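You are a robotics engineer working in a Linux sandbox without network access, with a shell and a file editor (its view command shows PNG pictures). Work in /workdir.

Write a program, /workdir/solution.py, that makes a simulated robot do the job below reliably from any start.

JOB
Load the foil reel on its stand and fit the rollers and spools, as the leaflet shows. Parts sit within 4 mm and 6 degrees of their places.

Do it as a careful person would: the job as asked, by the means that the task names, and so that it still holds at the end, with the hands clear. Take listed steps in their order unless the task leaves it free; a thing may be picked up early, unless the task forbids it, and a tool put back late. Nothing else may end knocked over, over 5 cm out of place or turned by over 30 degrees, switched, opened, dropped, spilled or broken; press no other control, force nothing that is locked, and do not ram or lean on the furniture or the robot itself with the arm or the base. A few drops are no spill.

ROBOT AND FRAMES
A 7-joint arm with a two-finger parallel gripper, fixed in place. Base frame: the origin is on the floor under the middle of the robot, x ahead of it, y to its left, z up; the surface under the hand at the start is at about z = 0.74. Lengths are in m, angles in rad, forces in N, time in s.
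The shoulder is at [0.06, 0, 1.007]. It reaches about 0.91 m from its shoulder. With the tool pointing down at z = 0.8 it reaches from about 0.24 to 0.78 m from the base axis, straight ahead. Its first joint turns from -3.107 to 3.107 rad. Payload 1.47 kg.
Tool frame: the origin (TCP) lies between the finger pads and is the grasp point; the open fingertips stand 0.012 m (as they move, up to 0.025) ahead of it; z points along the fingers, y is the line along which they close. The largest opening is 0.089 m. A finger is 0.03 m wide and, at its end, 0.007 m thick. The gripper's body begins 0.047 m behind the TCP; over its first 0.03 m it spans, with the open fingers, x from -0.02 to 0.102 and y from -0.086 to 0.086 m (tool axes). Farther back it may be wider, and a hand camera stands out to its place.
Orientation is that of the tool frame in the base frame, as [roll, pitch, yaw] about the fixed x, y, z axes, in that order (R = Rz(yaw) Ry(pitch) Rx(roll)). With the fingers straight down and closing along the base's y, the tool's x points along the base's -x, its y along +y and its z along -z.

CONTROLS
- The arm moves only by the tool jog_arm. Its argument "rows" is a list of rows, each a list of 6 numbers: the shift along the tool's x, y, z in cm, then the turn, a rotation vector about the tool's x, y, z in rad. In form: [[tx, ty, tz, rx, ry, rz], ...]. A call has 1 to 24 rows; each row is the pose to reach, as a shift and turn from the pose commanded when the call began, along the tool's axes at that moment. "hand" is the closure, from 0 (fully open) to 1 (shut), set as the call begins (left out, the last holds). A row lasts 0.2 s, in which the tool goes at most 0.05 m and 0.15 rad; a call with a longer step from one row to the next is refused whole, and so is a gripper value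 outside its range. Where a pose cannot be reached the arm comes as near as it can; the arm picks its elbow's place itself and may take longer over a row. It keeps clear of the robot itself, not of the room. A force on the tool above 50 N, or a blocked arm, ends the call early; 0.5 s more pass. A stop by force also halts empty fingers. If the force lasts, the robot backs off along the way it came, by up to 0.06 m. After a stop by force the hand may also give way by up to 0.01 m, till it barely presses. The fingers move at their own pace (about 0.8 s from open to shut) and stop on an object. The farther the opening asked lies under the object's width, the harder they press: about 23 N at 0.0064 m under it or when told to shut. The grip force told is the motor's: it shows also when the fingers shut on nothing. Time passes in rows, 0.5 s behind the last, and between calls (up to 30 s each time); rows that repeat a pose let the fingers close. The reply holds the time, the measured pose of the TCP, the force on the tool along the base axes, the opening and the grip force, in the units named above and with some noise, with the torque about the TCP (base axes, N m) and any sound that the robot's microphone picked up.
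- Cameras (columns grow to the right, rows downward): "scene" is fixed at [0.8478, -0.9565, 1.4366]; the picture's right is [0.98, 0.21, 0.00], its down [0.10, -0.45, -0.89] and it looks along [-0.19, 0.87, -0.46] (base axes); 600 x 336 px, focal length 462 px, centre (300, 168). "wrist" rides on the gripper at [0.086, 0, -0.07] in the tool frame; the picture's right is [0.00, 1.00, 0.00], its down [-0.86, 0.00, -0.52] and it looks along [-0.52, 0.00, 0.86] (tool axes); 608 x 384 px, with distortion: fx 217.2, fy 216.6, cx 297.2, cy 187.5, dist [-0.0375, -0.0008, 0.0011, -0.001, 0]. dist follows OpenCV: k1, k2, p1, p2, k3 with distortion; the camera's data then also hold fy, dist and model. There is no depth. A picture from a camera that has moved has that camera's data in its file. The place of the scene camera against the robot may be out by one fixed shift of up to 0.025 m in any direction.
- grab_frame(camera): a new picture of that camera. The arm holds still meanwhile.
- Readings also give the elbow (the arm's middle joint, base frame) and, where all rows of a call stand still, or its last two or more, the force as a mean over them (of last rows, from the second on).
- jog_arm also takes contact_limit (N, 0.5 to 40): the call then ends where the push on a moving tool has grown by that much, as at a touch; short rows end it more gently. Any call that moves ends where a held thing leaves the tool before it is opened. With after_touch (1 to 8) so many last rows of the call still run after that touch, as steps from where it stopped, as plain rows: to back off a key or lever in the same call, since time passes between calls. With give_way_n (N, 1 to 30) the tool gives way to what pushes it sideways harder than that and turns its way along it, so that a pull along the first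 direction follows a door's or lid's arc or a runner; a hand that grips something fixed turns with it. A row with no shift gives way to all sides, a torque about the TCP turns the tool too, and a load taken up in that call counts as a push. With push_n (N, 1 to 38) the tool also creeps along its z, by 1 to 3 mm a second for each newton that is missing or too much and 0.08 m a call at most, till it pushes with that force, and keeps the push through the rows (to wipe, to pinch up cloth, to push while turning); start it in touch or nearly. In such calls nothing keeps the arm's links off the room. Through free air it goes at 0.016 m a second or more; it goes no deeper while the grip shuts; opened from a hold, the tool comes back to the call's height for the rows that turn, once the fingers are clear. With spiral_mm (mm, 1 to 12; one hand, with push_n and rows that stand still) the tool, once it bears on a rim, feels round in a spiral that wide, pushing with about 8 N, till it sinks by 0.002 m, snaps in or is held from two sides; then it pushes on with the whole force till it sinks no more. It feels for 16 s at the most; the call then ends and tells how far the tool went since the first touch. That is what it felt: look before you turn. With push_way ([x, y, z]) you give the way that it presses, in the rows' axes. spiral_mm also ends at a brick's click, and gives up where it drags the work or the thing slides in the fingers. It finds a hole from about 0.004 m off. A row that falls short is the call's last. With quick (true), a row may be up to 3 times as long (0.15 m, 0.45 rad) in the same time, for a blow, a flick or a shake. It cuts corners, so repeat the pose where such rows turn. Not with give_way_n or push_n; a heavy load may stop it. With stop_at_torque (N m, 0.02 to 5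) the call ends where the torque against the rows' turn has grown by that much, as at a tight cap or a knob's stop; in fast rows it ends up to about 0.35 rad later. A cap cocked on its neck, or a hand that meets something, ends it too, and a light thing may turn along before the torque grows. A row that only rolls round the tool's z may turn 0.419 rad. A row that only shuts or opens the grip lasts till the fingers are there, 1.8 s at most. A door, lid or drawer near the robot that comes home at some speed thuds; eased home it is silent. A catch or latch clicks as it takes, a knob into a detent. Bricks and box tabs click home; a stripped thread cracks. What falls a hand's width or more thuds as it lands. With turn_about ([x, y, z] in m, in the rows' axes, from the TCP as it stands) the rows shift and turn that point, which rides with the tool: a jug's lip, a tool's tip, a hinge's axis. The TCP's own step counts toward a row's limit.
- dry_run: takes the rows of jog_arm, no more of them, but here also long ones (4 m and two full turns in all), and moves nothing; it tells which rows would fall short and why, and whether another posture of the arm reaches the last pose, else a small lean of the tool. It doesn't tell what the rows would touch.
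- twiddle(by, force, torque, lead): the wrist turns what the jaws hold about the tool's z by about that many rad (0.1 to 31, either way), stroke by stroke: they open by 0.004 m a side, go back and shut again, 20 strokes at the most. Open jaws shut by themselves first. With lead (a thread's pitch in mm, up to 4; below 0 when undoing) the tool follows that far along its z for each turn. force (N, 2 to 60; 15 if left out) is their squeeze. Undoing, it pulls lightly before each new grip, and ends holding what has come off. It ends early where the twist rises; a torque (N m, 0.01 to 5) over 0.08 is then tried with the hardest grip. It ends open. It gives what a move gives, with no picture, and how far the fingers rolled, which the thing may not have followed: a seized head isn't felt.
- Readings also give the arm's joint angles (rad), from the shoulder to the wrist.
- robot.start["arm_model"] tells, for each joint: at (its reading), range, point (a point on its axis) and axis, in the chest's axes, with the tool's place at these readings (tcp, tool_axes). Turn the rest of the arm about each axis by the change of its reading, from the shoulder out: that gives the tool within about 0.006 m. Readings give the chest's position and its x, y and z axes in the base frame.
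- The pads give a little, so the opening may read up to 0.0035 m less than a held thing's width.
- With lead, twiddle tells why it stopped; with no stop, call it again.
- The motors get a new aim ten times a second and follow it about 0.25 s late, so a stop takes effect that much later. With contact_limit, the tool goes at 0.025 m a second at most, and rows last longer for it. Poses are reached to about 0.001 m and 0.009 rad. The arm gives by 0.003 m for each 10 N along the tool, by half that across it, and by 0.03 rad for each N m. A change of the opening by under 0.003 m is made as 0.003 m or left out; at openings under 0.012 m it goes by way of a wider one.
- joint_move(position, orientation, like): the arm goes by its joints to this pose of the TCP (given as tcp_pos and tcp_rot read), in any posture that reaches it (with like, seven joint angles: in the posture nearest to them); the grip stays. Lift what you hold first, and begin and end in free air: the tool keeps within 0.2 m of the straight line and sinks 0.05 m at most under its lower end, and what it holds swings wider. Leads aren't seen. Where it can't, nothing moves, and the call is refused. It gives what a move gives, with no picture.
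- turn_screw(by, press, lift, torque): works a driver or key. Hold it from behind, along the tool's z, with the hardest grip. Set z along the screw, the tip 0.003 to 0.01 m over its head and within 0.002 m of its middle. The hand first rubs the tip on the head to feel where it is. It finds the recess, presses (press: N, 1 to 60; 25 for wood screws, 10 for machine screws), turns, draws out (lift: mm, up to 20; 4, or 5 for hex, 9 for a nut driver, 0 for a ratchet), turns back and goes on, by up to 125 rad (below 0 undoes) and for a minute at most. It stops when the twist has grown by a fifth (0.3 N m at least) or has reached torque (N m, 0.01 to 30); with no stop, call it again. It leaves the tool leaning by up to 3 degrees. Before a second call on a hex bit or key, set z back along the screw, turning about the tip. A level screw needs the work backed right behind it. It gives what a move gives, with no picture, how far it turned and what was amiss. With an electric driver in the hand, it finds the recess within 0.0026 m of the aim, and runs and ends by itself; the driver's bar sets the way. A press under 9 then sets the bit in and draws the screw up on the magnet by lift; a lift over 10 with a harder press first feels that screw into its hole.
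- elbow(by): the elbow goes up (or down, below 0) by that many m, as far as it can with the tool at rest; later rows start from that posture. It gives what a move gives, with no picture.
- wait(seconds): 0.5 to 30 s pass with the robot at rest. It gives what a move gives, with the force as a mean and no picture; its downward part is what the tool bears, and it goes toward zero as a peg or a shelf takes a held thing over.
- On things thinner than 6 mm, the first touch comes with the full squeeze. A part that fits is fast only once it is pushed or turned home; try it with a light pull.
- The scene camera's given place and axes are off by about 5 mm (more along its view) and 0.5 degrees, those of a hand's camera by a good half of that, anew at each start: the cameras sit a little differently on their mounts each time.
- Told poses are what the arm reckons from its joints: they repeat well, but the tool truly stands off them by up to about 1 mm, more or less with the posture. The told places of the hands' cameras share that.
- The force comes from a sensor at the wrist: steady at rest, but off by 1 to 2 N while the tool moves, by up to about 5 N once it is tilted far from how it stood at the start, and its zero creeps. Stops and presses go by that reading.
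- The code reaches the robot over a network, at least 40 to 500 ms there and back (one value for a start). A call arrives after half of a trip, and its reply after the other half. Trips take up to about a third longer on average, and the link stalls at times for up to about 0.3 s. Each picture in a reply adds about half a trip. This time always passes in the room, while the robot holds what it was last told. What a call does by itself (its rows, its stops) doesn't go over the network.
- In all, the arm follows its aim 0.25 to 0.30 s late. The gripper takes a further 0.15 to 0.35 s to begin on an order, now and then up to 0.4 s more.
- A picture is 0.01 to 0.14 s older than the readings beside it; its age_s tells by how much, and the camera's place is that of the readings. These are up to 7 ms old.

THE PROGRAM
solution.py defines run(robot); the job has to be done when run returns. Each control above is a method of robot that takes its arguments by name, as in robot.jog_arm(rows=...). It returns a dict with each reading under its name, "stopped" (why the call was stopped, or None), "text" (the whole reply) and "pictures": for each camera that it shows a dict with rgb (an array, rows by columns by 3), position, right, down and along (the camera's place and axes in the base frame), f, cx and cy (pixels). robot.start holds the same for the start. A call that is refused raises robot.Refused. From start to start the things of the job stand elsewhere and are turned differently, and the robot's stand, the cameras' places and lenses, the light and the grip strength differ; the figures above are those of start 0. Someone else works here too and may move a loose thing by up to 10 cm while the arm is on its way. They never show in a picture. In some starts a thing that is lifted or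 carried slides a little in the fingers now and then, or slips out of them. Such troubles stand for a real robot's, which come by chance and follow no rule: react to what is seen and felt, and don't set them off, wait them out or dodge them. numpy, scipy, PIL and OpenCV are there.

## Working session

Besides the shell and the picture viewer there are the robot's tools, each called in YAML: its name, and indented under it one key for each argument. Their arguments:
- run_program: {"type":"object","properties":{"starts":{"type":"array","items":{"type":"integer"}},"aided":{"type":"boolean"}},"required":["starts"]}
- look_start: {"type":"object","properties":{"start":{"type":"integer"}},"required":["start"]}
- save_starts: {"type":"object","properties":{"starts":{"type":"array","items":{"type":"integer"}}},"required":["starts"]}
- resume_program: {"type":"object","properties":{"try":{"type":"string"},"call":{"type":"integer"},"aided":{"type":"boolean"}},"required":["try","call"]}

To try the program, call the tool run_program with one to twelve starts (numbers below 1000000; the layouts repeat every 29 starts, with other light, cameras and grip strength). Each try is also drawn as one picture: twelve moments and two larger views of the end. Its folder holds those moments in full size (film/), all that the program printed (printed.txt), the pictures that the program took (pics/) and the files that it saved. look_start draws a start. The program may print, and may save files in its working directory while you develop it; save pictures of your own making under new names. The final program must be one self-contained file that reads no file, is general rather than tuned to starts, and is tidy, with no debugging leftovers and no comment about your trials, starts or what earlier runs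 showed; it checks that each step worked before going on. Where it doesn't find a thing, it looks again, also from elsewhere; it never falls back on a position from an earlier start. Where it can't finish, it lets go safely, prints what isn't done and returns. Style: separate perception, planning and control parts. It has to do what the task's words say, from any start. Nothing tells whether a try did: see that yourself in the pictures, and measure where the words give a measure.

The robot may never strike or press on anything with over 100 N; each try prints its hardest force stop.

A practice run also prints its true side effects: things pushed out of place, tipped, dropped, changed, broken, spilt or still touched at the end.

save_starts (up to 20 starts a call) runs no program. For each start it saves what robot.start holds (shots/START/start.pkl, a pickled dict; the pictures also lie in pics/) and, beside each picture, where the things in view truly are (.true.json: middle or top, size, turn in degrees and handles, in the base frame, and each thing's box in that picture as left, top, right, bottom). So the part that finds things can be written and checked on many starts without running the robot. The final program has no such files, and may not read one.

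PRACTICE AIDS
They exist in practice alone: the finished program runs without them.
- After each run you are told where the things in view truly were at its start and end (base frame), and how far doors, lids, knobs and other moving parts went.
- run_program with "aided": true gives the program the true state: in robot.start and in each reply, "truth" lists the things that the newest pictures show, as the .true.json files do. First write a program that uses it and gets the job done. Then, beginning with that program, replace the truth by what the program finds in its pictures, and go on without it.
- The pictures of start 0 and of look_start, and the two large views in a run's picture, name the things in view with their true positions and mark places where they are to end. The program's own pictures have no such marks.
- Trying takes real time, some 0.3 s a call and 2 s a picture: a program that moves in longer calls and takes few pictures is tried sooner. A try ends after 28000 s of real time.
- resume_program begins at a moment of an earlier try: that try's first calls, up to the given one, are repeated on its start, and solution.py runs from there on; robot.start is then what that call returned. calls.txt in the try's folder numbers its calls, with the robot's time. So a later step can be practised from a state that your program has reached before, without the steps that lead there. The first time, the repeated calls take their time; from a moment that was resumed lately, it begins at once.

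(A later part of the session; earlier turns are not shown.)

run_program:
  starts: [197,198,199,200,201,202,203,204,205,206,207,208]

```text
start 197: the program ran to its end; ended at 881 s after 368 calls; force stops 0; side effects: none; picture: runs/030_start197/film.png
truly, at the start (base frame, m): cork brake disc middle [0.341, 0.222, 0.782], turned 45.0 degrees; core cone middle [0.442, 0.364, 0.806], turned 99.0 degrees; core cone middle [0.732, -0.145, 0.806], turned 171.0 degrees; narrow foil reel middle [0.348, 0.454, 0.812], turned 45.0 degrees; brass collar middle [0.654, -0.088, 0.771], turned 45.0 degrees; lock pin middle [0.696, 0.1, 0.761], turned 141.0 degrees; guide roller middle [0.273, 0.358, 0.763], turned -135.0 degrees; edge spool middle [0.895, -0.105, 0.767], turned -72.0 degrees; guide roller middle [0.227, 0.312, 0.763], turned -135.0 degrees; edge spool middle [0.878, -0.152, 0.755], turned 122.0 degrees; reel stand middle [0.537, 0.184, 0.816], turned -45.0 degrees; reel parts board middle [0.544, 0.163, 0.759], turned -45.0 degrees
truly, at the end (base frame, m): cork brake disc middle [0.522, 0.298, 0.846], turned 45.0 degrees; core cone middle [0.551, 0.269, 0.846], turned -95.0 degrees; core cone middle [0.606, 0.215, 0.846], turned -90.0 degrees; narrow foil reel middle [0.578, 0.242, 0.845], turned -102.0 degrees; brass collar middle [0.637, 0.183, 0.847], turned 45.0 degrees; lock pin middle [0.646, 0.174, 0.857], turned -166.0 degrees; guide roller middle [0.515, 0.178, 0.792], turned 45.0 degrees; edge spool middle [0.496, 0.077, 0.779], turned -43.0 degrees; guide roller middle [0.483, 0.147, 0.792], turned -135.0 degrees; edge spool middle [0.414, 0.159, 0.779], turned 30.0 degrees; reel stand middle [0.537, 0.184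, 0.816], turned -45.0 degrees; reel parts board middle [0.544, 0.163, 0.759], turned -45.0 degrees; reel stand leaflet middle [0.933, 0.218, 0.873], turned -44.0 degrees
All parts are in their places.

start 198: the program ran to its end; ended at 905 s after 402 calls; force stops 0; side effects: none; picture: runs/030_start198/film.png
truly, at the start (base frame, m): cork brake disc middle [0.376, 0.328, 0.782], turned 45.0 degrees; core cone middle [0.477, 0.47, 0.806], turned 99.0 degrees; core cone middle [0.767, -0.039, 0.806], turned 171.0 degrees; narrow foil reel middle [0.384, 0.56, 0.812], turned 45.0 degrees; brass collar middle [0.689, 0.018, 0.771], turned 45.0 degrees; lock pin middle [0.676, 0.137, 0.761], turned -165.0 degrees; guide roller middle [0.308, 0.464, 0.763], turned -135.0 degrees; edge spool middle [0.93, -0.048, 0.752], turned -129.0 degrees; guide roller middle [0.262, 0.418, 0.763], turned -135.0 degrees; edge spool middle [0.776, 0.25, 0.767], turned 11.0 degrees; reel stand middle [0.573, 0.29, 0.816], turned -45.0 degrees
truly, at the end (base frame, m): cork brake disc middle [0.558, 0.404, 0.846], turned 45.0 degrees; core cone middle [0.586, 0.375, 0.846], turned -60.0 degrees; core cone middle [0.641, 0.321, 0.846], turned -21.0 degrees; narrow foil reel middle [0.614, 0.348, 0.845], turned -124.0 degrees; brass collar middle [0.672, 0.289, 0.847], turned 45.0 degrees; lock pin middle [0.681, 0.28, 0.857], turned 165.0 degrees; guide roller middle [0.551, 0.283, 0.792], turned 45.0 degrees; edge spool middle [0.449, 0.265, 0.779], turned 170.0 degrees; guide roller middle [0.519, 0.252, 0.792], turned -135.0 degrees; edge spool middle [0.532, 0.183, 0.779], turned -66.0 degrees; reel stand middle [0.573, 0.29, 0.816], turned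 -45.0 degrees; reel parts board middle [0.58, 0.269, 0.759], turned -45.0 degrees; reel stand leaflet middle [0.926, 0.389, 0.873], turned -42.0 degrees
All parts are in their places.

start 199: the program ran to its end; ended at 1188 s after 553 calls; force stops 0; side effects: none; picture: runs/030_start199/film.png
truly, at the start (base frame, m): cork brake disc middle [0.27, 0.293, 0.782], turned 45.0 degrees; core cone middle [0.371, 0.435, 0.806], turned 101.0 degrees; core cone middle [0.661, -0.075, 0.806], turned 169.0 degrees; narrow foil reel middle [0.278, 0.525, 0.812], turned 45.0 degrees; brass collar middle [0.583, -0.018, 0.771], turned 45.0 degrees; lock pin middle [0.799, 0.035, 0.761], turned 61.0 degrees; guide roller middle [0.202, 0.428, 0.763], turned -135.0 degrees; edge spool middle [0.864, -0.018, 0.755], turned -149.0 degrees; guide roller middle [0.156, 0.382, 0.763], turned -135.0 degrees; edge spool middle [0.783, 0.112, 0.767], turned -78.0 degrees
truly, at the end (base frame, m): cork brake disc middle [0.452, 0.368, 0.847], turned 45.0 degrees; core cone middle [0.48, 0.34, 0.846], turned 20.0 degrees; core cone middle [0.535, 0.285, 0.846], turned -134.0 degrees; narrow foil reel middle [0.508, 0.313, 0.845], turned 37.0 degrees; brass collar middle [0.566, 0.254, 0.847], turned 45.0 degrees; lock pin middle [0.576, 0.245, 0.857], turned -135.0 degrees; guide roller middle [0.445, 0.248, 0.792], turned 45.0 degrees; edge spool middle [0.343, 0.23, 0.779], turned 132.0 degrees; guide roller middle [0.413, 0.217, 0.792], turned -135.0 degrees; edge spool middle [0.426, 0.147, 0.779], turned -133.0 degrees; reel stand middle [0.467, 0.255, 0.816], turned -45.0 degrees; reel parts board middle [0.474, 0.233, 0.759], turned -45.0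 degrees; reel stand leaflet middle [0.856, 0.332, 0.873], turned -55.0 degrees
cork brake disc: it slipped out of the fingers.
guide roller: it slipped out of the fingers.
DEV ABORT

start 200: the program ran to its end; ended at 977 s after 457 calls; force stops 0; side effects: none; picture: runs/030_start200/film.png
truly, at the start (base frame, m): cork brake disc middle [0.27, 0.293, 0.782], turned 45.0 degrees; core cone middle [0.371, 0.435, 0.806], turned 99.0 degrees; core cone middle [0.661, -0.075, 0.806], turned 171.0 degrees; narrow foil reel middle [0.278, 0.525, 0.812], turned 45.0 degrees; brass collar middle [0.583, -0.018, 0.771], turned 45.0 degrees; lock pin middle [0.798, -0.04, 0.761], turned -85.0 degrees; guide roller middle [0.202, 0.428, 0.763], turned -135.0 degrees; edge spool middle [0.651, 0.107, 0.767], turned 117.0 degrees; guide roller middle [0.156, 0.382, 0.763], turned -135.0 degrees; edge spool middle [0.767, -0.083, 0.767], turned -1.0 degrees; reel stand middle [0.467, 0.255, 0.816], turned -45.0 degrees; reel parts board middle [0.474, 0.233, 0.759], turned -45.0 degrees
truly, at the end (base frame, m): cork brake disc middle [0.452, 0.368, 0.846], turned 45.0 degrees; core cone middle [0.48, 0.34, 0.846], turned -126.0 degrees; core cone middle [0.535, 0.285, 0.847], turned -135.0 degrees; narrow foil reel middle [0.508, 0.313, 0.846], turned -135.0 degrees; brass collar middle [0.566, 0.254, 0.847], turned 45.0 degrees; lock pin middle [0.575, 0.245, 0.857], turned -125.0 degrees; guide roller middle [0.444, 0.249, 0.792], turned 45.0 degrees; edge spool middle [0.426, 0.147, 0.779], turned 32.0 degrees; guide roller middle [0.413, 0.217, 0.792], turned -135.0 degrees; edge spool middle [0.343, 0.23, 0.779], turned 84.0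 degrees; reel stand middle [0.467, 0.255, 0.816], turned -45.0 degrees; reel parts board middle [0.474, 0.233, 0.759], turned -45.0 degrees; reel stand leaflet middle [0.853, 0.247, 0.873], turned -45.0 degrees
foil reel: it slipped out of the fingers.
foil reel: it slipped out of the fingers.
edge spool: it slipped out of the fingers.
All parts are in their places.

start 201: the program ran to its end; ended at 816 s after 376 calls; force stops 0; side effects: none; picture: runs/030_start201/film.png
truly, at the start (base frame, m): cork brake disc middle [0.235, 0.328, 0.782], turned 45.0 degrees; core cone middle [0.336, 0.47, 0.806], turned 101.0 degrees; core cone middle [0.626, -0.039, 0.806], turned 169.0 degrees; narrow foil reel middle [0.242, 0.56, 0.812], turned 45.0 degrees; brass collar middle [0.548, 0.018, 0.771], turned 45.0 degrees; lock pin middle [0.698, -0.125, 0.747], turned -55.0 degrees; guide roller middle [0.167, 0.464, 0.763], turned -135.0 degrees; edge spool middle [0.521, 0.111, 0.767], turned -155.0 degrees; guide roller middle [0.121, 0.418, 0.763], turned -135.0 degrees; edge spool middle [0.634, 0.071, 0.767], turned 145.0 degrees; reel stand middle [0.431, 0.29, 0.816], turned -45.0 degrees; reel parts board middle [0.438, 0.269, 0.759], turned -45.0 degrees
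truly, at the end (base frame, m): cork brake disc middle [0.416, 0.404, 0.847], turned 45.0 degrees; core cone middle [0.445, 0.375, 0.846], turned 52.0 degrees; core cone middle [0.5, 0.321, 0.847], turned -135.0 degrees; narrow foil reel middle [0.472, 0.348, 0.845], turned 46.0 degrees; brass collar middle [0.531, 0.289, 0.847], turned 45.0 degrees; lock pin middle [0.54, 0.28, 0.857], turned 1.0 degrees; guide roller middle [0.408, 0.285, 0.792], turned 45.0 degrees; edge spool middle [0.39, 0.182, 0.779], turned -122.0 degrees; guide roller middle [0.378, 0.252, 0.792], turned -135.0 degrees; edge spool middle [0.308, 0.265, 0.779], turned -150.0 degrees; reel stand middle [0.431, 0.29, 0.816], turned -45.0 degrees; reel parts board middle [0.438, 0.269, 0.759], turned -45.0 degrees; reel stand leaflet middle [0.835, 0.359, 0.873], turned -59.0 degrees
All parts are in their places.

start 202: the program ran to its end; ended at 1064 s after 474 calls; force stops 0; side effects: none; picture: runs/030_start202/film.png
truly, at the start (base frame, m): cork brake disc middle [0.306, 0.399, 0.782], turned 45.0 degrees; core cone middle [0.406, 0.541, 0.806], turned 100.0 degrees; core cone middle [0.697, 0.032, 0.806], turned 170.0 degrees; narrow foil reel middle [0.313, 0.631, 0.812], turned 45.0 degrees; brass collar middle [0.619, 0.088, 0.771], turned 45.0 degrees; lock pin middle [0.889, 0.085, 0.754], turned -173.0 degrees; guide roller middle [0.237, 0.534, 0.763], turned -135.0 degrees; edge spool middle [0.812, 0.243, 0.767], turned -10.0 degrees; guide roller middle [0.191, 0.488, 0.763], turned -135.0 degrees; edge spool middle [0.744, 0.174, 0.767], turned 130.0 degrees; reel parts board middle [0.509, 0.339, 0.759], turned -45.0 degrees; reel stand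 middle [0.502, 0.361, 0.816], turned -45.0 degrees
truly, at the end (base frame, m): cork brake disc middle [0.487, 0.475, 0.846], turned 45.0 degrees; core cone middle [0.516, 0.446, 0.847], turned -135.0 degrees; core cone middle [0.57, 0.392, 0.846], turned -134.0 degrees; narrow foil reel middle [0.543, 0.419, 0.846], turned -135.0 degrees; brass collar middle [0.602, 0.36, 0.847], turned 45.0 degrees; lock pin middle [0.611, 0.351, 0.857], turned -155.0 degrees; guide roller middle [0.479, 0.355, 0.792], turned 45.0 degrees; edge spool middle [0.461, 0.253, 0.779], turned 178.0 degrees; guide roller middle [0.448, 0.323, 0.792], turned -135.0 degrees; edge spool middle [0.378, 0.336, 0.779], turned -67.0 degrees; reel stand middle [0.502, 0.361, 0.816], turned -45.0 degrees; reel parts board middle [0.509, 0.34, 0.759], turned -45.0 degrees; reel stand leaflet middle [0.857, 0.463, 0.873], turned -45.0 degrees
foil reel: it slipped out of the fingers.
guide roller: it slipped out of the fingers.
All parts are in their places.

start 203: the program ran to its end; ended at 866 s after 392 calls; force stops 0; side effects: none; picture: runs/030_start203/film.png
truly, at the start (base frame, m): cork brake disc middle [0.376, 0.257, 0.782], turned 45.0 degrees; core cone middle [0.477, 0.4, 0.806], turned 100.0 degrees; core cone middle [0.767, -0.11, 0.806], turned 170.0 degrees; narrow foil reel middle [0.384, 0.49, 0.812], turned 45.0 degrees; brass collar middle [0.689, -0.053, 0.771], turned 45.0 degrees; lock pin middle [0.773, 0.085, 0.761], turned -154.0 degrees; guide roller middle [0.308, 0.393, 0.763], turned -135.0 degrees; edge spool middle [0.834, -0.145, 0.767], turned -116.0 degrees; guide roller middle [0.262, 0.347, 0.763], turned -135.0 degrees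; edge spool middle [0.844, -0.052, 0.767], turned 24.0 degrees; reel stand middle [0.573, 0.219, 0.816], turned -45.0 degrees; reel parts board middle [0.58, 0.198, 0.759], turned -45.0 degrees
truly, at the end (base frame, m): cork brake disc middle [0.558, 0.333, 0.846], turned 45.0 degrees; core cone middle [0.586, 0.305, 0.846], turned -69.0 degrees; core cone middle [0.641, 0.25, 0.847], turned 45.0 degrees; narrow foil reel middle [0.614, 0.277, 0.846], turned -122.0 degrees; brass collar middle [0.672, 0.218, 0.847], turned 45.0 degrees; lock pin middle [0.682, 0.21, 0.857], turned 174.0 degrees; guide roller middle [0.55, 0.214, 0.792], turned 45.0 degrees; edge spool middle [0.449, 0.195, 0.779], turned 177.0 degrees; guide roller middle [0.519, 0.182, 0.792], turned -135.0 degrees; edge spool middle [0.532, 0.112, 0.779], turned -137.0 degrees; reel stand middle [0.573, 0.219, 0.816], turned -45.0 degrees; reel parts board middle [0.58, 0.198, 0.759], turned -45.0 degrees; reel stand leaflet middle [0.96, 0.309, 0.873], turned -41.0 degrees
guide roller: it slipped out of the fingers.
All parts are in their places.

start 204: the program ran to its end; ended at 880 s after 370 calls; force stops 0; side effects: none; picture: runs/030_start204/film.png
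truly, at the start (base frame, m): cork brake disc middle [0.341, 0.434, 0.782], turned 45.0 degrees; core cone middle [0.442, 0.576, 0.806], turned 100.0 degrees; core cone middle [0.732, 0.067, 0.806], turned 170.0 degrees; narrow foil reel middle [0.348, 0.666, 0.812], turned 45.0 degrees; brass collar middle [0.654, 0.124, 0.771], turned 45.0 degrees; lock pin middle [0.678, 0.248, 0.761], turned -162.0 degrees; guide roller middle [0.273, 0.57, 0.763], turned -135.0 degrees; edge spool middle [0.865, 0.226, 0.767], turned -77.0 degrees; guide roller middle [0.227, 0.524, 0.763], turned -135.0 degrees; edge spool middle [0.711, 0.309, 0.767], turned -20.0 degrees
truly, at the end (base frame, m): cork brake disc middle [0.522, 0.51, 0.846], turned 45.0 degrees; core cone middle [0.551, 0.481, 0.847], turned -135.0 degrees; core cone middle [0.606, 0.427, 0.847], turned -135.0 degrees; narrow foil reel middle [0.578, 0.454, 0.846], turned -135.0 degrees; brass collar middle [0.637, 0.395, 0.847], turned 45.0 degrees; lock pin middle [0.646, 0.386, 0.857], turned -176.0 degrees; guide roller middle [0.515, 0.39, 0.792], turned 45.0 degrees; edge spool middle [0.496, 0.289, 0.779], turned -64.0 degrees; guide roller middle [0.484, 0.358, 0.792], turned -135.0 degrees; edge spool middle [0.414, 0.371, 0.779], turned 13.0 degrees; reel stand middle [0.537, 0.396, 0.816], turned -45.0 degrees; reel parts board middle [0.544, 0.375, 0.759], turned -45.0 degrees; reel stand leaflet middle [0.903, 0.521, 0.873], turned -25.0 degrees
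All parts are in their places.

start 205: the program ran to its end; ended at 1001 s after 467 calls; force stops 0; side effects: none; picture: runs/030_start205/film.png
truly, at the start (base frame, m): cork brake disc middle [0.341, 0.222, 0.782], turned 45.0 degrees; core cone middle [0.442, 0.364, 0.806], turned 99.0 degrees; core cone middle [0.732, -0.145, 0.806], turned 171.0 degrees; narrow foil reel middle [0.348, 0.454, 0.812], turned 45.0 degrees; brass collar middle [0.654, -0.088, 0.771], turned 45.0 degrees; lock pin middle [0.662, -0.021, 0.761], turned 155.0 degrees; guide roller middle [0.273, 0.358, 0.763], turned -135.0 degrees; edge spool middle [0.817, -0.086, 0.767], turned 166.0 degrees; guide roller middle [0.227, 0.312, 0.763], turned -135.0 degrees; edge spool middle [0.884, -0.02, 0.767], turned 81.0 degrees; reel stand middle [0.537, 0.184, 0.816], turned -45.0 degrees
truly, at the end (base frame, m): cork brake disc middle [0.522, 0.298, 0.847], turned 45.0 degrees; core cone middle [0.551, 0.269, 0.847], turned -135.0 degrees; core cone middle [0.606, 0.214, 0.847], turned 45.0 degrees; narrow foil reel middle [0.578, 0.242, 0.846], turned -132.0 degrees; brass collar middle [0.637, 0.183, 0.847], turned 45.0 degrees; lock pin middle [0.646, 0.174, 0.857], turned -160.0 degrees; guide roller middle [0.514, 0.178, 0.792], turned 45.0 degrees; edge spool middle [0.413, 0.159, 0.779], turned 62.0 degrees; guide roller middle [0.483, 0.146, 0.792], turned -135.0 degrees; edge spool middle [0.496, 0.077, 0.779], turned -31.0 degrees; reel stand middle [0.537, 0.184, 0.816], turned -45.0 degrees; reel parts board middle [0.544, 0.163, 0.759], turned -45.0 degrees; reel stand leaflet middle [0.898, 0.29, 0.873], turned -52.0 degrees
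foil reel: it is not where it was.
brass collar: it slipped out of the fingers.
guide roller: it slipped out of the fingers.
All parts are in their places.

start 206: the program ran to its end; ended at 1044 s after 436 calls; force stops 0; side effects: none; picture: runs/030_start206/film.png
truly, at the start (base frame, m): cork brake disc middle [0.2, 0.364, 0.782], turned 45.0 degrees; core cone middle [0.3, 0.506, 0.806], turned 101.0 degrees; core cone middle [0.591, -0.004, 0.806], turned 169.0 degrees; narrow foil reel middle [0.207, 0.596, 0.812], turned 45.0 degrees; brass collar middle [0.513, 0.053, 0.771], turned 45.0 degrees; lock pin middle [0.754, 0.091, 0.761], turned -100.0 degrees; guide roller middle [0.131, 0.499, 0.763], turned -135.0 degrees; edge spool middle [0.515, 0.163, 0.767], turned -133.0 degrees; guide roller middle [0.085, 0.453, 0.763], turned -135.0 degrees; edge spool middle [0.482, 0.095, 0.767], turned -136.0 degrees
truly, at the end (base frame, m): cork brake disc middle [0.381, 0.439, 0.846], turned 45.0 degrees; core cone middle [0.41, 0.411, 0.847], turned 45.0 degrees; core cone middle [0.464, 0.356, 0.847], turned -135.0 degrees; narrow foil reel middle [0.437, 0.383, 0.845], turned 45.0 degrees; brass collar middle [0.496, 0.325, 0.847], turned 45.0 degrees; lock pin middle [0.505, 0.316, 0.857], turned -127.0 degrees; guide roller middle [0.374, 0.319, 0.792], turned 45.0 degrees; edge spool middle [0.272, 0.3, 0.779], turned -64.0 degrees; guide roller middle [0.342, 0.287, 0.792], turned -135.0 degrees; edge spool middle [0.355, 0.218, 0.779], turned -63.0 degrees; reel stand middle [0.396, 0.325, 0.816], turned -45.0 degrees; reel parts board middle [0.403, 0.304, 0.759], turned -45.0 degrees; reel stand leaflet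 middle [0.772, 0.356, 0.873], turned -42.0 degrees
guide roller: it is not where it was.
edge spool: it slipped out of the fingers.
All parts are in their places.

start 207: the program ran to its end; ended at 1271 s after 587 calls; force stops 0; side effects: none; picture: runs/030_start207/film.png
truly, at the start (base frame, m): cork brake disc middle [0.306, 0.257, 0.782], turned 45.0 degrees; core cone middle [0.406, 0.4, 0.806], turned 100.0 degrees; core cone middle [0.697, -0.11, 0.806], turned 170.0 degrees; narrow foil reel middle [0.313, 0.49, 0.812], turned 45.0 degrees; brass collar middle [0.619, -0.053, 0.771], turned 45.0 degrees; lock pin middle [0.767, 0.013, 0.761], turned -64.0 degrees; guide roller middle [0.237, 0.393, 0.763], turned -135.0 degrees; edge spool middle [0.827, -0.165, 0.752], turned -129.0 degrees; guide roller middle [0.191, 0.347, 0.763], turned -135.0 degrees; edge spool middle [0.789, -0.079, 0.767], turned 86.0 degrees
truly, at the end (base frame, m): cork brake disc middle [0.487, 0.333, 0.846], turned 45.0 degrees; core cone middle [0.516, 0.305, 0.846], turned 15.0 degrees; core cone middle [0.57, 0.25, 0.846], turned -123.0 degrees; narrow foil reel middle [0.543, 0.277, 0.845], turned 45.0 degrees; brass collar middle [0.602, 0.219, 0.847], turned 45.0 degrees; lock pin middle [0.611, 0.209, 0.857], turned -144.0 degrees; guide roller middle [0.479, 0.214, 0.792], turned 45.0 degrees; edge spool middle [0.461, 0.112, 0.779], turned 128.0 degrees; guide roller middle [0.448, 0.182, 0.792], turned -135.0 degrees; edge spool middle [0.378, 0.195, 0.779], turned 63.0 degrees; reel stand middle [0.502, 0.219, 0.816], turned -45.0 degrees; reel parts board middle [0.509, 0.198, 0.759], turned -45.0 degrees; reel stand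 leaflet middle [0.871, 0.306, 0.873], turned -45.0 degrees
foil reel: it slipped out of the fingers.
foil reel: it lies badly in the hand.
foil reel: it does not show in the hand as it should.
foil reel: it does not show in the hand as it should.
foil reel: it does not show in the hand as it should.
All parts are in their places.

start 208: the program ran to its end; ended at 1125 s after 412 calls; force stops 0; side effects: none; picture: runs/030_start208/film.png
truly, at the start (base frame, m): cork brake disc middle [0.341, 0.434, 0.782], turned 45.0 degrees; core cone middle [0.442, 0.576, 0.806], turned 101.0 degrees; core cone middle [0.732, 0.067, 0.806], turned 169.0 degrees; narrow foil reel middle [0.348, 0.666, 0.812], turned 45.0 degrees; brass collar middle [0.654, 0.124, 0.771], turned 45.0 degrees; lock pin middle [0.766, 0.01, 0.761], turned 4.0 degrees; guide roller middle [0.273, 0.57, 0.763], turned -135.0 degrees; edge spool middle [0.722, 0.214, 0.767], turned 53.0 degrees; guide roller middle [0.227, 0.524, 0.763], turned -135.0 degrees; edge spool middle [0.885, 0.188, 0.767], turned -166.0 degrees
truly, at the end (base frame, m): cork brake disc middle [0.522, 0.51, 0.846], turned 45.0 degrees; core cone middle [0.551, 0.481, 0.847], turned 45.0 degrees; core cone middle [0.606, 0.427, 0.847], turned -135.0 degrees; narrow foil reel middle [0.578, 0.454, 0.846], turned 43.0 degrees; brass collar middle [0.637, 0.395, 0.847], turned 45.0 degrees; lock pin middle [0.646, 0.386, 0.857], turned -153.0 degrees; guide roller middle [0.515, 0.39, 0.792], turned 45.0 degrees; edge spool middle [0.414, 0.371, 0.779], turned -25.0 degrees; guide roller middle [0.483, 0.359, 0.792], turned -135.0 degrees; edge spool middle [0.496, 0.288, 0.779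], turned -137.0 degrees; reel stand middle [0.537, 0.396, 0.816], turned -45.0 degrees; reel parts board middle [0.544, 0.375, 0.759], turned -45.0 degrees; reel stand leaflet middle [0.873, 0.482, 0.873], turned -49.0 degrees
All parts are in their places.
```

```bash
cd /workdir; tail -50 runs/030_start199/log.txt | cut -c1-200
```

```text
    register d=[ 0.04  0.27 -0.39 -0.08 -0.02  0.02]
    check edge spool at=[305.11 133.15  14.81  -0.     0.     1.  ] d=[ 0.02 -0.09  0.06] agree=0.58
    check edge spool at=[305.19 133.31  14.54   0.    -0.     1.  ] d=[ 0.08  0.16 -0.27] agree=0.59
    opening 0.0 -> 25.1 F=28.1
    gripped opening=25.1 force=[-0.1  0.  -0.5] q=[ 0.22  1.05 -0.04  1.01 -0.21  0.92  1.01]
    trace True 28 [ 0.42  0.52 -0.1   1.68 -0.19  0.95  1.63] [ 0.03 -0.5   0.58  0.07  0.14  0.04] zmax 108.0
    trace True 28 [ 0.59  0.   -0.11  2.34 -0.27  0.96  2.31] [ 0.3   0.41 -1.15 -0.29 -0.03 -0.22] zmax 117.0
  view 67 t=1148
    register d=[ 0.26 -0.08 -0.05 -0.03  0.    0.03]
    fit_held firm=0.61 loose=0.61 slide=[0.44 0.12 0.14]
    held d=[-0.28  0.09 -0.31  0.26  0.01  0.07] agree=0.4 t=0.63
    insert left=34.5 free=True push=[-0.07  0.07 -0.2 ] beside=[-0.21 -0.01  0.  ]
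    insert left=27.3 free=True push=[-0.07  0.07 -0.3 ] beside=[-0.28 -0.51  0.  ]
    insert left=20.2 free=True push=[-2.54 -1.7   1.1 ] beside=[-0.07 -0.01  0.  ]
    insert left=13.3 free=True push=[-0.14 -0.   -0.3 ] beside=[-0.07 -0.02  0.  ]
    insert left=5.9 free=True push=[ 0.21  0.07 -0.2 ] beside=[-0.28 -0.23  0.  ]
    insert left=-0.2 free=True push=[-0.14 -0.28  1.7 ] beside=[-0.21 -0.3   0.  ]
    opening 34.8 -> 35.3 F=0.0
  view 68 t=1174
    register d=[ 0.35  0.02 -0.13 -0.06  0.02  0.04]
    check edge spool at=[ 27.95 -95.81  28.5    0.01   0.     1.  ] d=[ 0.97 -0.57  1.7 ] agree=0.7
    confirm errors=[1.5  1.17 0.7 ] seated=True
  view 69 t=1178
    register d=[ 0.34  0.11  0.07 -0.03  0.06  0.02]
    swing [ 0.48 -0.09 -0.    2.22  0.04  0.92 -0.15] [ 0.37 -0.09  0.1   2.22  0.06  0.92 -0.16] [ 0.34  0.17 -0.36  0.02  0.06 -0.01]
  view 70 t=1185
    register d=[ 0.37  0.12 -0.39 -0.06  0.07 -0.01]
  view 71 t=1187
    register d=[ 0.03 -0.33  0.16  0.04  0.03  0.08]
    check cork brake disc at=None d=None agree=0.24
    check core cone at=[-70.25  80.38  94.06   1.    -0.     0.  ] d=[ 0.38  0.14 -0.64] agree=0.56
    check foil reel at=[-32.28  80.01  93.31   1.     0.     0.  ] d=[-0.07 -0.08  0.08] agree=0.68
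    check core cone at=[ 7.01 79.36 95.35 -1.   -0.    0.  ] d=[ 0.24 -0.9   0.5 ] agree=0.69
    check brass collar at=[51.01 80.83 94.7   1.   -0.01 -0.01] d=[0.27 0.31 0.31] agree=0.57
    check lock pin at=[ 63.8   80.35 105.38  -0.02  -0.01  -1.  ] d=[ 0.29 -0.28  0.52] agree=0.65
    check guide roller at=[-30.67 -10.41  40.11  -1.    -0.     0.  ] d=[ 0.5  -0.42  0.4 ] agree=0.61
    check guide roller at=[-31.16 -54.43  39.67   1.     0.    -0.  ] d=[ 1.16  0.02 -1.24] agree=0.62
    check edge spool at=[-90.08 -95.23  26.7    0.     0.     1.  ] d=[-0.42  0.5  -1.2 ] agree=0.79
    check edge spool at=[ 27.31 -94.98  26.88   0.     0.     1.  ] d=[-0.64  0.83 -1.62] agree=0.73
    final cork brake disc errors=None
    final core cone errors=[0.55 0.95 0.18]
    final foil reel errors=[0.02 1.71 0.06]
    final core cone errors=[0.81 1.01 0.27]
    final brass collar errors=[0.31 0.61 0.79]
    final lock pin errors=[0.38 0.71 1.  ]
    final guide roller errors=[0.51 1.04 0.25]
    final guide roller errors=[0.07 0.58 0.12]
    final edge spool errors=[-0.3   0.23  0.25]
    final edge spool errors=[-0.12  0.21  0.18]
DEV ABORT
```

```bash
cd /workdir; grep -n "foil reel\|-- call" runs/030_start207/log.txt | cut -c1-220 | head -70
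```

```text
13:    check foil reel at=[-345.57   67.97   60.35    1.     -0.     -0.  ] d=[-0.97  1.17  0.35] agree=0.82
21:-- call 20 t=43: cork brake disc
55:-- call 57 t=141: core cone
58:    check foil reel at=[-344.61   67.47   60.25    1.     -0.      0.  ] d=[ 0.97 -0.5  -0.1 ] agree=0.8
93:-- call 92 t=240: foil reel
97:    check foil reel at=[-344.79   67.39   60.23    1.      0.     -0.  ] d=[ 0.78 -0.58 -0.12] agree=0.84
98:== foil reel 0.6s G0.2 w26.1 [ 28.03 -57.62  37.88  -0.68   0.27  -0.68] take z[-0.68  0.73  0.06] x[-0.68 -0.66  0.31] c1.2 leave z[-0.68  0.73  0.06] x[-0.68 -0.66  0.31] c2.5
102:    check foil reel at=[-344.83   67.25   59.97    1.     -0.      0.  ] d=[-0.04 -0.15 -0.26] agree=0.8
103:    check foil reel at=[-344.86   67.32   59.95    1.     -0.      0.  ] d=[-0.03  0.07 -0.03] agree=0.82
108:foil reel: it slipped out of the fingers.
109:-- call 112 t=287: foil reel
116:    search foil reel at=[-348.21  105.99   48.     -0.      0.      1.  ] t=2.09
126:    check foil reel at=[-347.98  106.24   48.11    0.     -0.      1.  ] d=[0.01 0.05 0.11] agree=0.77
127:== foil reel 0.6s G0.2 w26.1 [-28.03  57.62  37.88   0.68  -0.27  -0.68] take z[ 0.73  0.05 -0.68] x[ 0.66 -0.33  0.68] c6.3 leave z[-0.68  0.73  0.06] x[ 0.68  0.66 -0.31] c3.0
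131:    check foil reel at=[-347.83  105.94   48.6    -0.     -0.      1.  ] d=[ 0.15 -0.31  0.49] agree=0.9
132:    check foil reel at=[-347.88  105.92   48.48   -0.      0.      1.  ] d=[-0.05 -0.01 -0.12] agree=0.79
145:foil reel: it lies badly in the hand.
171:-- call 171 t=401: foil reel
179:    check foil reel at=[194.32  59.4   48.28  -0.     0.     1.  ] d=[-0.06 -0.13  0.28] agree=0.75
180:== foil reel 0.6s G0.2 w26.1 [-28.03  57.62  37.88   0.68  -0.27  -0.68] take z[-0.7   0.2  -0.68] x[-0.51  0.52  0.68] c6.3 leave z[-0.68  0.73  0.06] x[ 0.68  0.66 -0.31] c2.8
184:    check foil reel at=[194.55  59.73  48.42  -0.     0.     1.  ] d=[0.23 0.33 0.14] agree=0.95
185:    check foil reel at=[194.38  59.59  48.33  -0.     0.     1.  ] d=[-0.17 -0.13 -0.08] agree=0.78
195:foil reel: it does not show in the hand as it should.
215:-- call 211 t=482: foil reel
222:    check foil reel at=[179.97   0.75  48.03   0.    -0.     1.  ] d=[-0.03 -0.01  0.03] agree=0.78
223:== foil reel 0.6s G0.2 w26.1 [-28.03  57.62  37.88   0.68  -0.27  -0.68] take z[-0.73  0.1  -0.68] x[-0.58  0.45  0.68] c6.3 leave z[-0.68  0.73  0.06] x[ 0.68  0.66 -0.31] c2.9
227:    check foil reel at=[179.94   0.77  48.07  -0.    -0.     1.  ] d=[-0.03  0.02  0.04] agree=0.96
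228:    check foil reel at=[179.92   0.75  48.05   0.    -0.     1.  ] d=[-0.02 -0.02 -0.01] agree=0.82
238:foil reel: it does not show in the hand as it should.
261:-- call 253 t=564: foil reel
268:    check foil reel at=[181.04   0.27  48.03   0.    -0.     1.  ] d=[-0.02 -0.01  0.03] agree=0.8
269:== foil reel 0.5s G0.2 w26.1 [-28.03  57.62  37.88   0.68  -0.27  -0.68] take z[-0.73  0.04 -0.68] x[-0.61  0.4   0.68] c6.3 leave z[-0.68  0.73  0.06] x[ 0.68  0.66 -0.31] c2.9
273:    check foil reel at=[181.1    0.25  48.24  -0.    -0.     1.  ] d=[ 0.06 -0.02  0.21] agree=0.96
274:    check foil reel at=[181.03   0.24  48.13   0.    -0.     1.  ] d=[-0.07 -0.01 -0.11] agree=0.83
284:foil reel: it does not show in the hand as it should.
287:-- call 278 t=620: foil reel
294:    search foil reel at=[177.79  69.88  60.     0.98  -0.22   0.  ] t=0.85
302:    check foil reel at=[178.07  69.75  60.24   0.98  -0.22   0.  ] d=[-0.03 -0.04  0.24] agree=0.76
303:== foil reel 0.7s G1.1 w25.8 [-32.37  57.28  35.3    0.74  -0.25  -0.62] take z[-0.46  0.81 -0.37] x[ 0.8   0.2  -0.56] c2.6 leave z[-0.62  0.77  0.16] x[ 0.74  0.64 -0.19] c2.3
307:    check foil reel at=[177.63  69.95  60.35   0.98  -0.22   0.01] d=[-0.44  0.2   0.11] agree=0.71
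308:    check foil reel at=[178.    69.78  60.51   0.98  -0.22   0.  ] d=[ 0.37 -0.17  0.16] agree=0.73
332:    check foil reel at=[-31.33  79.85  93.68   1.    -0.    -0.01] d=[ 0.29  0.48 -1.55] agree=0.9
334:-- call 322 t=717: core cone
363:-- call 353 t=794: brass collar
398:-- call 395 t=886: lock pin
432:-- call 433 t=963: guide roller
462:-- call 467 t=1036: guide roller
492:-- call 499 t=1097: edge spool
524:-- call 531 t=1164: edge spool
572:    check foil reel at=[-32.21  80.04  93.18   1.     0.    -0.  ] d=[-0.88  0.19 -0.5 ] agree=0.78
582:    final foil reel errors=[0.09 1.84 0.1 ]
```

```bash
cd /workdir; sed -n 100,334p runs/030_start207/log.txt | grep -v "register\|check [^f]" | cut -c1-190
```

```text
  view 18 t=265
    check foil reel at=[-344.83   67.25   59.97    1.     -0.      0.  ] d=[-0.04 -0.15 -0.26] agree=0.8
    check foil reel at=[-344.86   67.32   59.95    1.     -0.      0.  ] d=[-0.03  0.07 -0.03] agree=0.82
    opening 0.0 -> 24.3 F=27.5
    gripped opening=24.3 force=[3.8 1.2 0.7] q=[0.58 0.52 0.04 2.41 2.23 1.49 2.03]
    STOP stopped in row 14: the held thing left the tool; the commanded pose is [2.0, 1.1, 0.9]
    opening 30.1 -> 30.1 F=0.2
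foil reel: it slipped out of the fingers.
-- call 112 t=287: foil reel
  view 19 t=296
  view 20 t=298
    search foil reel at=[-348.21  105.99   48.     -0.      0.      1.  ] t=2.09
  view 21 t=304
    swing [ 1.16  0.07  0.    2.11 -0.23  0.68 -1.52] [ 0.97  0.07  0.2   2.11 -0.26  0.68 -1.5 ] [-0.08 -0.27  0.07 -0.03 -0.15 -0.2 ]
    swing [ 1.16  0.07  0.    2.11 -0.23  0.68 -1.52] [ 0.97  0.07  0.2   2.11 -0.26  0.68 -1.5 ] [-0.01 -0.27 -0.05 -0.01 -0.07 -0.06]
  view 22 t=312
    settle at=[-347.99  106.2    48.      0.     -0.      1.  ] merit=0.77
    check foil reel at=[-347.98  106.24   48.11    0.     -0.      1.  ] d=[0.01 0.05 0.11] agree=0.77
== foil reel 0.6s G0.2 w26.1 [-28.03  57.62  37.88   0.68  -0.27  -0.68] take z[ 0.73  0.05 -0.68] x[ 0.66 -0.33  0.68] c6.3 leave z[-0.68  0.73  0.06] x[ 0.68  0.66 -0.31] c3.0
    opening 42.1 -> 41.9 F=0.1
  view 23 t=324
    check foil reel at=[-347.83  105.94   48.6    -0.     -0.      1.  ] d=[ 0.15 -0.31  0.49] agree=0.9
    check foil reel at=[-347.88  105.92   48.48   -0.      0.      1.  ] d=[-0.05 -0.01 -0.12] agree=0.79
    opening 0.0 -> 25.3 F=27.6
    gripped opening=25.3 force=[ 0.8 -2.5  1.7] q=[ 1.33  1.01 -0.02  0.95 -0.7   1.62  2.54]
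    trace True 21 [ 0.85  0.81  0.12  0.68 -0.33  1.77  1.98] [-0.65 -0.58  0.24 -0.11  0.15 -0.22] zmax 278.0
    trace True 21 [0.33 0.48 0.27 0.73 0.09 1.74 1.52] [ 1.22  1.59 -1.06  0.06  0.02  0.08] zmax 466.0
    trace True 28 [0.11 0.55 0.18 1.06 0.64 1.67 0.83] [-1.08  0.13  0.13 -0.04 -0.31 -0.13] zmax 466.0
    swing [0.22 0.55 0.   1.05 0.72 1.7  0.8 ] [0.14 0.55 0.12 1.06 0.66 1.67 0.82] [-0.08  0.41  0.84 -0.06 -0.2  -0.03]
    trace True 27 [-0.08  0.6   0.08  1.39  1.15  1.61  0.17] [-0.2  -0.79 -0.08 -0.2   0.12  0.01] zmax 353.0
    trace True 28 [-0.36  0.66  0.1   1.74  1.62  1.52 -0.51] [ 0.27  0.27 -0.92 -0.06  0.09  0.15] zmax 287.0
  view 24 t=361
    fit_held loose=0.87
    held d=[ 1.1  -2.21 15.46  7.01 11.85  2.37] agree=0.3 t=0.78
foil reel: it lies badly in the hand.
    trace True 22 [-0.27  0.74  0.05  1.55  1.42  1.4  -1.14] [ 1.26  0.3  -0.86  0.16  0.05  0.09] zmax 171.0
    trace True 21 [-0.11  0.82 -0.03  1.24  0.97  1.56 -1.57] [ 0.17 -0.73  1.33 -0.1  -0.02  0.09] zmax 171.0
    trace True 21 [-0.    0.92 -0.07  0.9   0.51  1.71 -2.  ] [-0.97 -0.37 -0.05  0.07  0.16  0.06] zmax 161.0
  view 25 t=376
    fit_held loose=0.85
    held d=[-4.88 -3.23  2.53  2.66 -2.65  2.17] agree=0.85 t=0.62
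  view 26 t=378
    fit_held loose=0.85
    held d=[-1.41 -1.21  1.28  1.36 -0.13  0.97] agree=0.84 t=0.56
  view 27 t=380
    fit_held loose=0.87
    held d=[-1.28 -2.07  2.93  2.5   0.2   1.76] agree=0.86 t=0.56
  view 28 t=382
    fit_held loose=0.81
    held d=[-1.98 -2.45  2.55  2.42  0.5   1.7 ] agree=0.82 t=0.61
    STOP stopped in row 4: the force on the tool changed by as much as was aske [1.1, 0.7, -3.9]
    STOP stopped in row 2: the force on the tool changed by as much as was aske [0.9, 0.6, -2.9]
    STOP stopped in row 2: the force on the tool changed by as much as was aske [0.3, 0.5, -2.2]
    STOP stopped in row 2: the force on the tool changed by as much as was aske [0.9, 0.6, -2.9]
    STOP stopped in row 3: the force on the tool changed by as much as was aske [0.1, 1.0, -0.6]
    opening 35.1 -> 34.9 F=0.1
-- call 171 t=401: foil reel
  view 29 t=405
  view 30 t=410
    settle at=[194.38  59.53  48.     0.     0.     1.  ] merit=0.73
    check foil reel at=[194.32  59.4   48.28  -0.     0.     1.  ] d=[-0.06 -0.13  0.28] agree=0.75
== foil reel 0.6s G0.2 w26.1 [-28.03  57.62  37.88   0.68  -0.27  -0.68] take z[-0.7   0.2  -0.68] x[-0.51  0.52  0.68] c6.3 leave z[-0.68  0.73  0.06] x[ 0.68  0.66 -0.31] c2.8
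    opening 42.1 -> 41.6 F=0.0
  view 31 t=420
    check foil reel at=[194.55  59.73  48.42  -0.     0.     1.  ] d=[0.23 0.33 0.14] agree=0.95
    check foil reel at=[194.38  59.59  48.33  -0.     0.     1.  ] d=[-0.17 -0.13 -0.08] agree=0.78
    opening 0.0 -> 25.0 F=27.7
    gripped opening=25.0 force=[0.3 3.4 1.4] q=[-0.09  0.96 -0.04  1.02  0.66  1.7  -1.94]
    trace True 15 [-0.16  0.81  0.01  1.28  0.99  1.57 -1.54] [-0.11  0.57 -1.23  0.2   0.13  0.  ] zmax 158.0
    trace True 16 [-0.22  0.68  0.04  1.6   1.35  1.39 -1.18] [-0.23  0.07  0.31  0.16 -0.11 -0.06] zmax 176.0
    trace True 24 [-0.34  0.82  0.08  1.69  1.63  1.53 -0.64] [-0.33  0.48 -0.69 -0.17  0.45 -0.34] zmax 176.0
  view 32 t=441
    fit_held loose=0.33
    held d=None agree=0.3 t=5.52
foil reel: it does not show in the hand as it should.
    trace True 16 [-0.28  0.8   0.04  1.51  1.35  1.58 -0.99] [-0.45  0.34  0.4   0.19 -0.36 -0.23] zmax 167.0
    trace True 17 [-0.22  0.8   0.02  1.32  1.06  1.61 -1.38] [ 0.54 -0.01 -0.01  0.2   0.19  0.45] zmax 175.0
    trace True 18 [-0.1   0.85  0.    1.14  0.72  1.58 -1.81] [ 4.12 -2.11 -4.82 -0.22  0.2  -0.67] zmax 175.0
    STOP stopped in row 3: the force on the tool changed by as much as was aske [1.5, 1.2, -2.5]
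    trace True 13 [-0.15  0.86  0.01  1.11  0.51  1.82 -2.08] [ 0.45 -0.51 -0.63  0.4  -0.01  0.41] zmax 137.0
  view 33 t=464
    fit_held loose=0.94
    held d=[-14.49  -4.07  10.56   5.76  -1.46   6.28] agree=0.39 t=0.69
  view 34 t=466
    fit_held loose=0.95
    held d=[-4.97 -5.68  5.11  4.88  1.26  4.88] agree=0.95 t=0.58
  view 35 t=469
    fit_held loose=0.95
    held d=[-0.57 -0.33  0.8   0.47  0.31  0.47] agree=0.95 t=0.6
    STOP stopped in row 8: the force on the tool changed by as much as was aske [1.5, 1.1, -3.5]
    opening 35.1 -> 34.6 F=0.0
-- call 211 t=482: foil reel
  view 36 t=486
  view 37 t=491
    settle at=[179.99   0.76  48.     0.    -0.     1.  ] merit=0.78
    check foil reel at=[179.97   0.75  48.03   0.    -0.     1.  ] d=[-0.03 -0.01  0.03] agree=0.78
== foil reel 0.6s G0.2 w26.1 [-28.03  57.62  37.88   0.68  -0.27  -0.68] take z[-0.73  0.1  -0.68] x[-0.58  0.45  0.68] c6.3 leave z[-0.68  0.73  0.06] x[ 0.68  0.66 -0.31] c2.9
    opening 42.1 -> 42.2 F=0.1
  view 38 t=502
    check foil reel at=[179.94   0.77  48.07  -0.    -0.     1.  ] d=[-0.03  0.02  0.04] agree=0.96
    check foil reel at=[179.92   0.75  48.05   0.    -0.     1.  ] d=[-0.02 -0.02 -0.01] agree=0.82
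    opening 0.0 -> 25.0 F=27.9
    gripped opening=25.0 force=[-0.4  2.8  1.6] q=[-0.16  0.84  0.01  1.21  0.53  1.72 -2.1 ]
    trace True 18 [-0.23  0.79  0.03  1.33  0.85  1.71 -1.64] [-0.58 -0.12 -0.17 -0.22  0.    0.07] zmax 153.0
    trace True 19 [-0.29  0.77  0.03  1.46  1.21  1.68 -1.2 ] [ 0.68  0.25  0.44  0.03 -0.01 -0.11] zmax 184.0
    trace True 25 [-0.35  0.8   0.1   1.69  1.61  1.53 -0.6 ] [ 0.13 -0.58 -0.15 -0.3  -0.29  0.06] zmax 184.0
  view 39 t=524
    fit_held loose=0.33
    held d=None agree=0.29 t=4.39
foil reel: it does not show in the hand as it should.
    trace True 32 [-0.18  0.81 -0.01  1.3   1.09  1.6  -1.39] [-0.41  0.16 -0.22  0.14  0.27  0.02] zmax 173.0
    trace True 17 [-0.08  0.84 -0.04  1.1   0.74  1.63 -1.78] [ 0.61 -0.15 -0.61  0.07 -0.04  0.02] zmax 173.0
    STOP stopped in row 6: the force on the tool changed by as much as was aske [1.1, 1.3, -3.2]
    trace True 13 [-0.14  0.85 -0.02  1.13  0.53  1.81 -2.1 ] [-0.05 -0.77 -1.62 -0.27 -0.15  0.1 ] zmax 142.0
  view 40 t=544
    fit_held loose=0.94
    held d=[-14.6   -4.12  11.05   5.88  -1.15   6.35] agree=0.36 t=0.57
  view 41 t=547
    fit_held loose=0.96
    held d=[-4.59 -5.03  5.76  4.69  1.07  4.72] agree=0.95 t=0.57
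  view 42 t=549
    fit_held loose=0.94
    held d=[-1.59 -4.56  4.47  3.35  0.51  3.37] agree=0.93 t=0.61
  view 43 t=551
    fit_held loose=0.92
    held d=[-0.98 -0.46  0.66  0.2   0.    0.2 ] agree=0.92 t=0.47
    STOP stopped in row 11: the force on the tool changed by as much as was ask [1.7, 1.0, -3.4]
    opening 35.1 -> 34.6 F=0.1
-- call 253 t=564: foil reel
  view 44 t=570
  view 45 t=575
    settle at=[181.06   0.28  48.     0.    -0.     1.  ] merit=0.79
    check foil reel at=[181.04   0.27  48.03   0.    -0.     1.  ] d=[-0.02 -0.01  0.03] agree=0.8
== foil reel 0.5s G0.2 w26.1 [-28.03  57.62  37.88   0.68  -0.27  -0.68] take z[-0.73  0.04 -0.68] x[-0.61  0.4   0.68] c6.3 leave z[-0.68  0.73  0.06] x[ 0.68  0.66 -0.31] c2.9
    opening 42.1 -> 41.6 F=0.1
  view 46 t=585
    check foil reel at=[181.1    0.25  48.24  -0.    -0.     1.  ] d=[ 0.06 -0.02  0.21] agree=0.96
    check foil reel at=[181.03   0.24  48.13   0.    -0.     1.  ] d=[-0.07 -0.01 -0.11] agree=0.83
    opening 0.0 -> 24.3 F=28.1
    gripped opening=24.3 force=[ 1.1 -0.1  0.7] q=[-0.14  0.9  -0.    1.1   0.5   1.79 -2.13]
    trace True 17 [-0.22  0.84 -0.02  1.25  0.85  1.74 -1.72] [ 0.16 -0.15  0.35 -0.09 -0.15 -0.26] zmax 147.0
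    trace True 18 [-0.32  0.79 -0.    1.44  1.21  1.62 -1.28] [-0.15  1.37  0.09 -0.29  0.06  0.21] zmax 168.0
    trace True 28 [-0.33  0.82  0.09  1.7   1.64  1.52 -0.64] [-0.87 -0.38 -0.29 -0.04 -0.19  0.05] zmax 168.0
  view 47 t=606
    fit_held loose=0.32
    held d=None agree=0.3 t=4.95
foil reel: it does not show in the hand as it should.
    STOP stopped in row 3: the held thing left the tool; the commanded pose is  [1.8, 0.6, 1.1]
    opening 30.1 -> 30.1 F=0.0
-- call 278 t=620: foil reel
  view 48 t=630
  view 49 t=634
    search foil reel at=[177.79  69.88  60.     0.98  -0.22   0.  ] t=0.85
  view 50 t=639
  view 51 t=645
    settle at=[178.1   69.79  60.     0.98  -0.22   0.  ] merit=0.75
    check foil reel at=[178.07  69.75  60.24   0.98  -0.22   0.  ] d=[-0.03 -0.04  0.24] agree=0.76
== foil reel 0.7s G1.1 w25.8 [-32.37  57.28  35.3    0.74  -0.25  -0.62] take z[-0.46  0.81 -0.37] x[ 0.8   0.2  -0.56] c2.6 leave z[-0.62  0.77  0.16] x[ 0.74  0.64 -0.19] c2.3
    opening 41.8 -> 41.9 F=0.0
  view 52 t=657
    check foil reel at=[177.63  69.95  60.35   0.98  -0.22   0.01] d=[-0.44  0.2   0.11] agree=0.71
    check foil reel at=[178.    69.78  60.51   0.98  -0.22   0.  ] d=[ 0.37 -0.17  0.16] agree=0.73
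    opening 0.0 -> 24.0 F=28.1
    gripped opening=24.0 force=[ 2. -2.  1.] q=[-0.23  0.89  0.07  1.4   1.28  1.23 -0.01]
    trace True 35 [-0.47  0.82  0.23  1.76  1.66  1.51 -0.81] [ 0.23 -0.68 -0.28 -0.09  0.08  0.18] zmax 152.0
  view 53 t=674
    fit_held loose=0.85
    held d=[-0.27  0.29  2.32  1.75  2.2   1.2 ] agree=0.84 t=0.67
  view 54 t=677
    fit_held loose=0.86
    held d=[-0.05 -0.44  0.28  0.06 -0.04  0.08] agree=0.86 t=0.77
  view 55 t=685
    fit_held loose=0.88
    held d=[-0.01  0.07  0.06 -0.03  0.01 -0.04] agree=0.87 t=0.74
    insert left=44.02 free=True push=[-0.07 -0.07 -0.1 ] beside=[ 0.   -0.61 -0.11]
    insert left=30.44 free=True push=[-0.21 -0.07 -0.8 ] beside=[ 0.    0.08 -0.02]
    insert left=16.01 free=True push=[-0.35  0.35 -0.2 ] beside=[0.   0.07 0.06]
    insert left=7.39 free=True push=[-0.57  0.42 -0.4 ] beside=[ 0.    0.21 -0.15]
    insert left=0.46 free=True push=[5.23 0.43 0.31] beside=[ 0.   -0.93  0.64]
    opening 31.8 -> 31.7 F=0.2
  view 56 t=717
    check foil reel at=[-31.33  79.85  93.68   1.    -0.    -0.01] d=[ 0.29  0.48 -1.55] agree=0.9
    confirm errors=[0.97 1.4  0.46] seated=True
-- call 322 t=717: core cone
```

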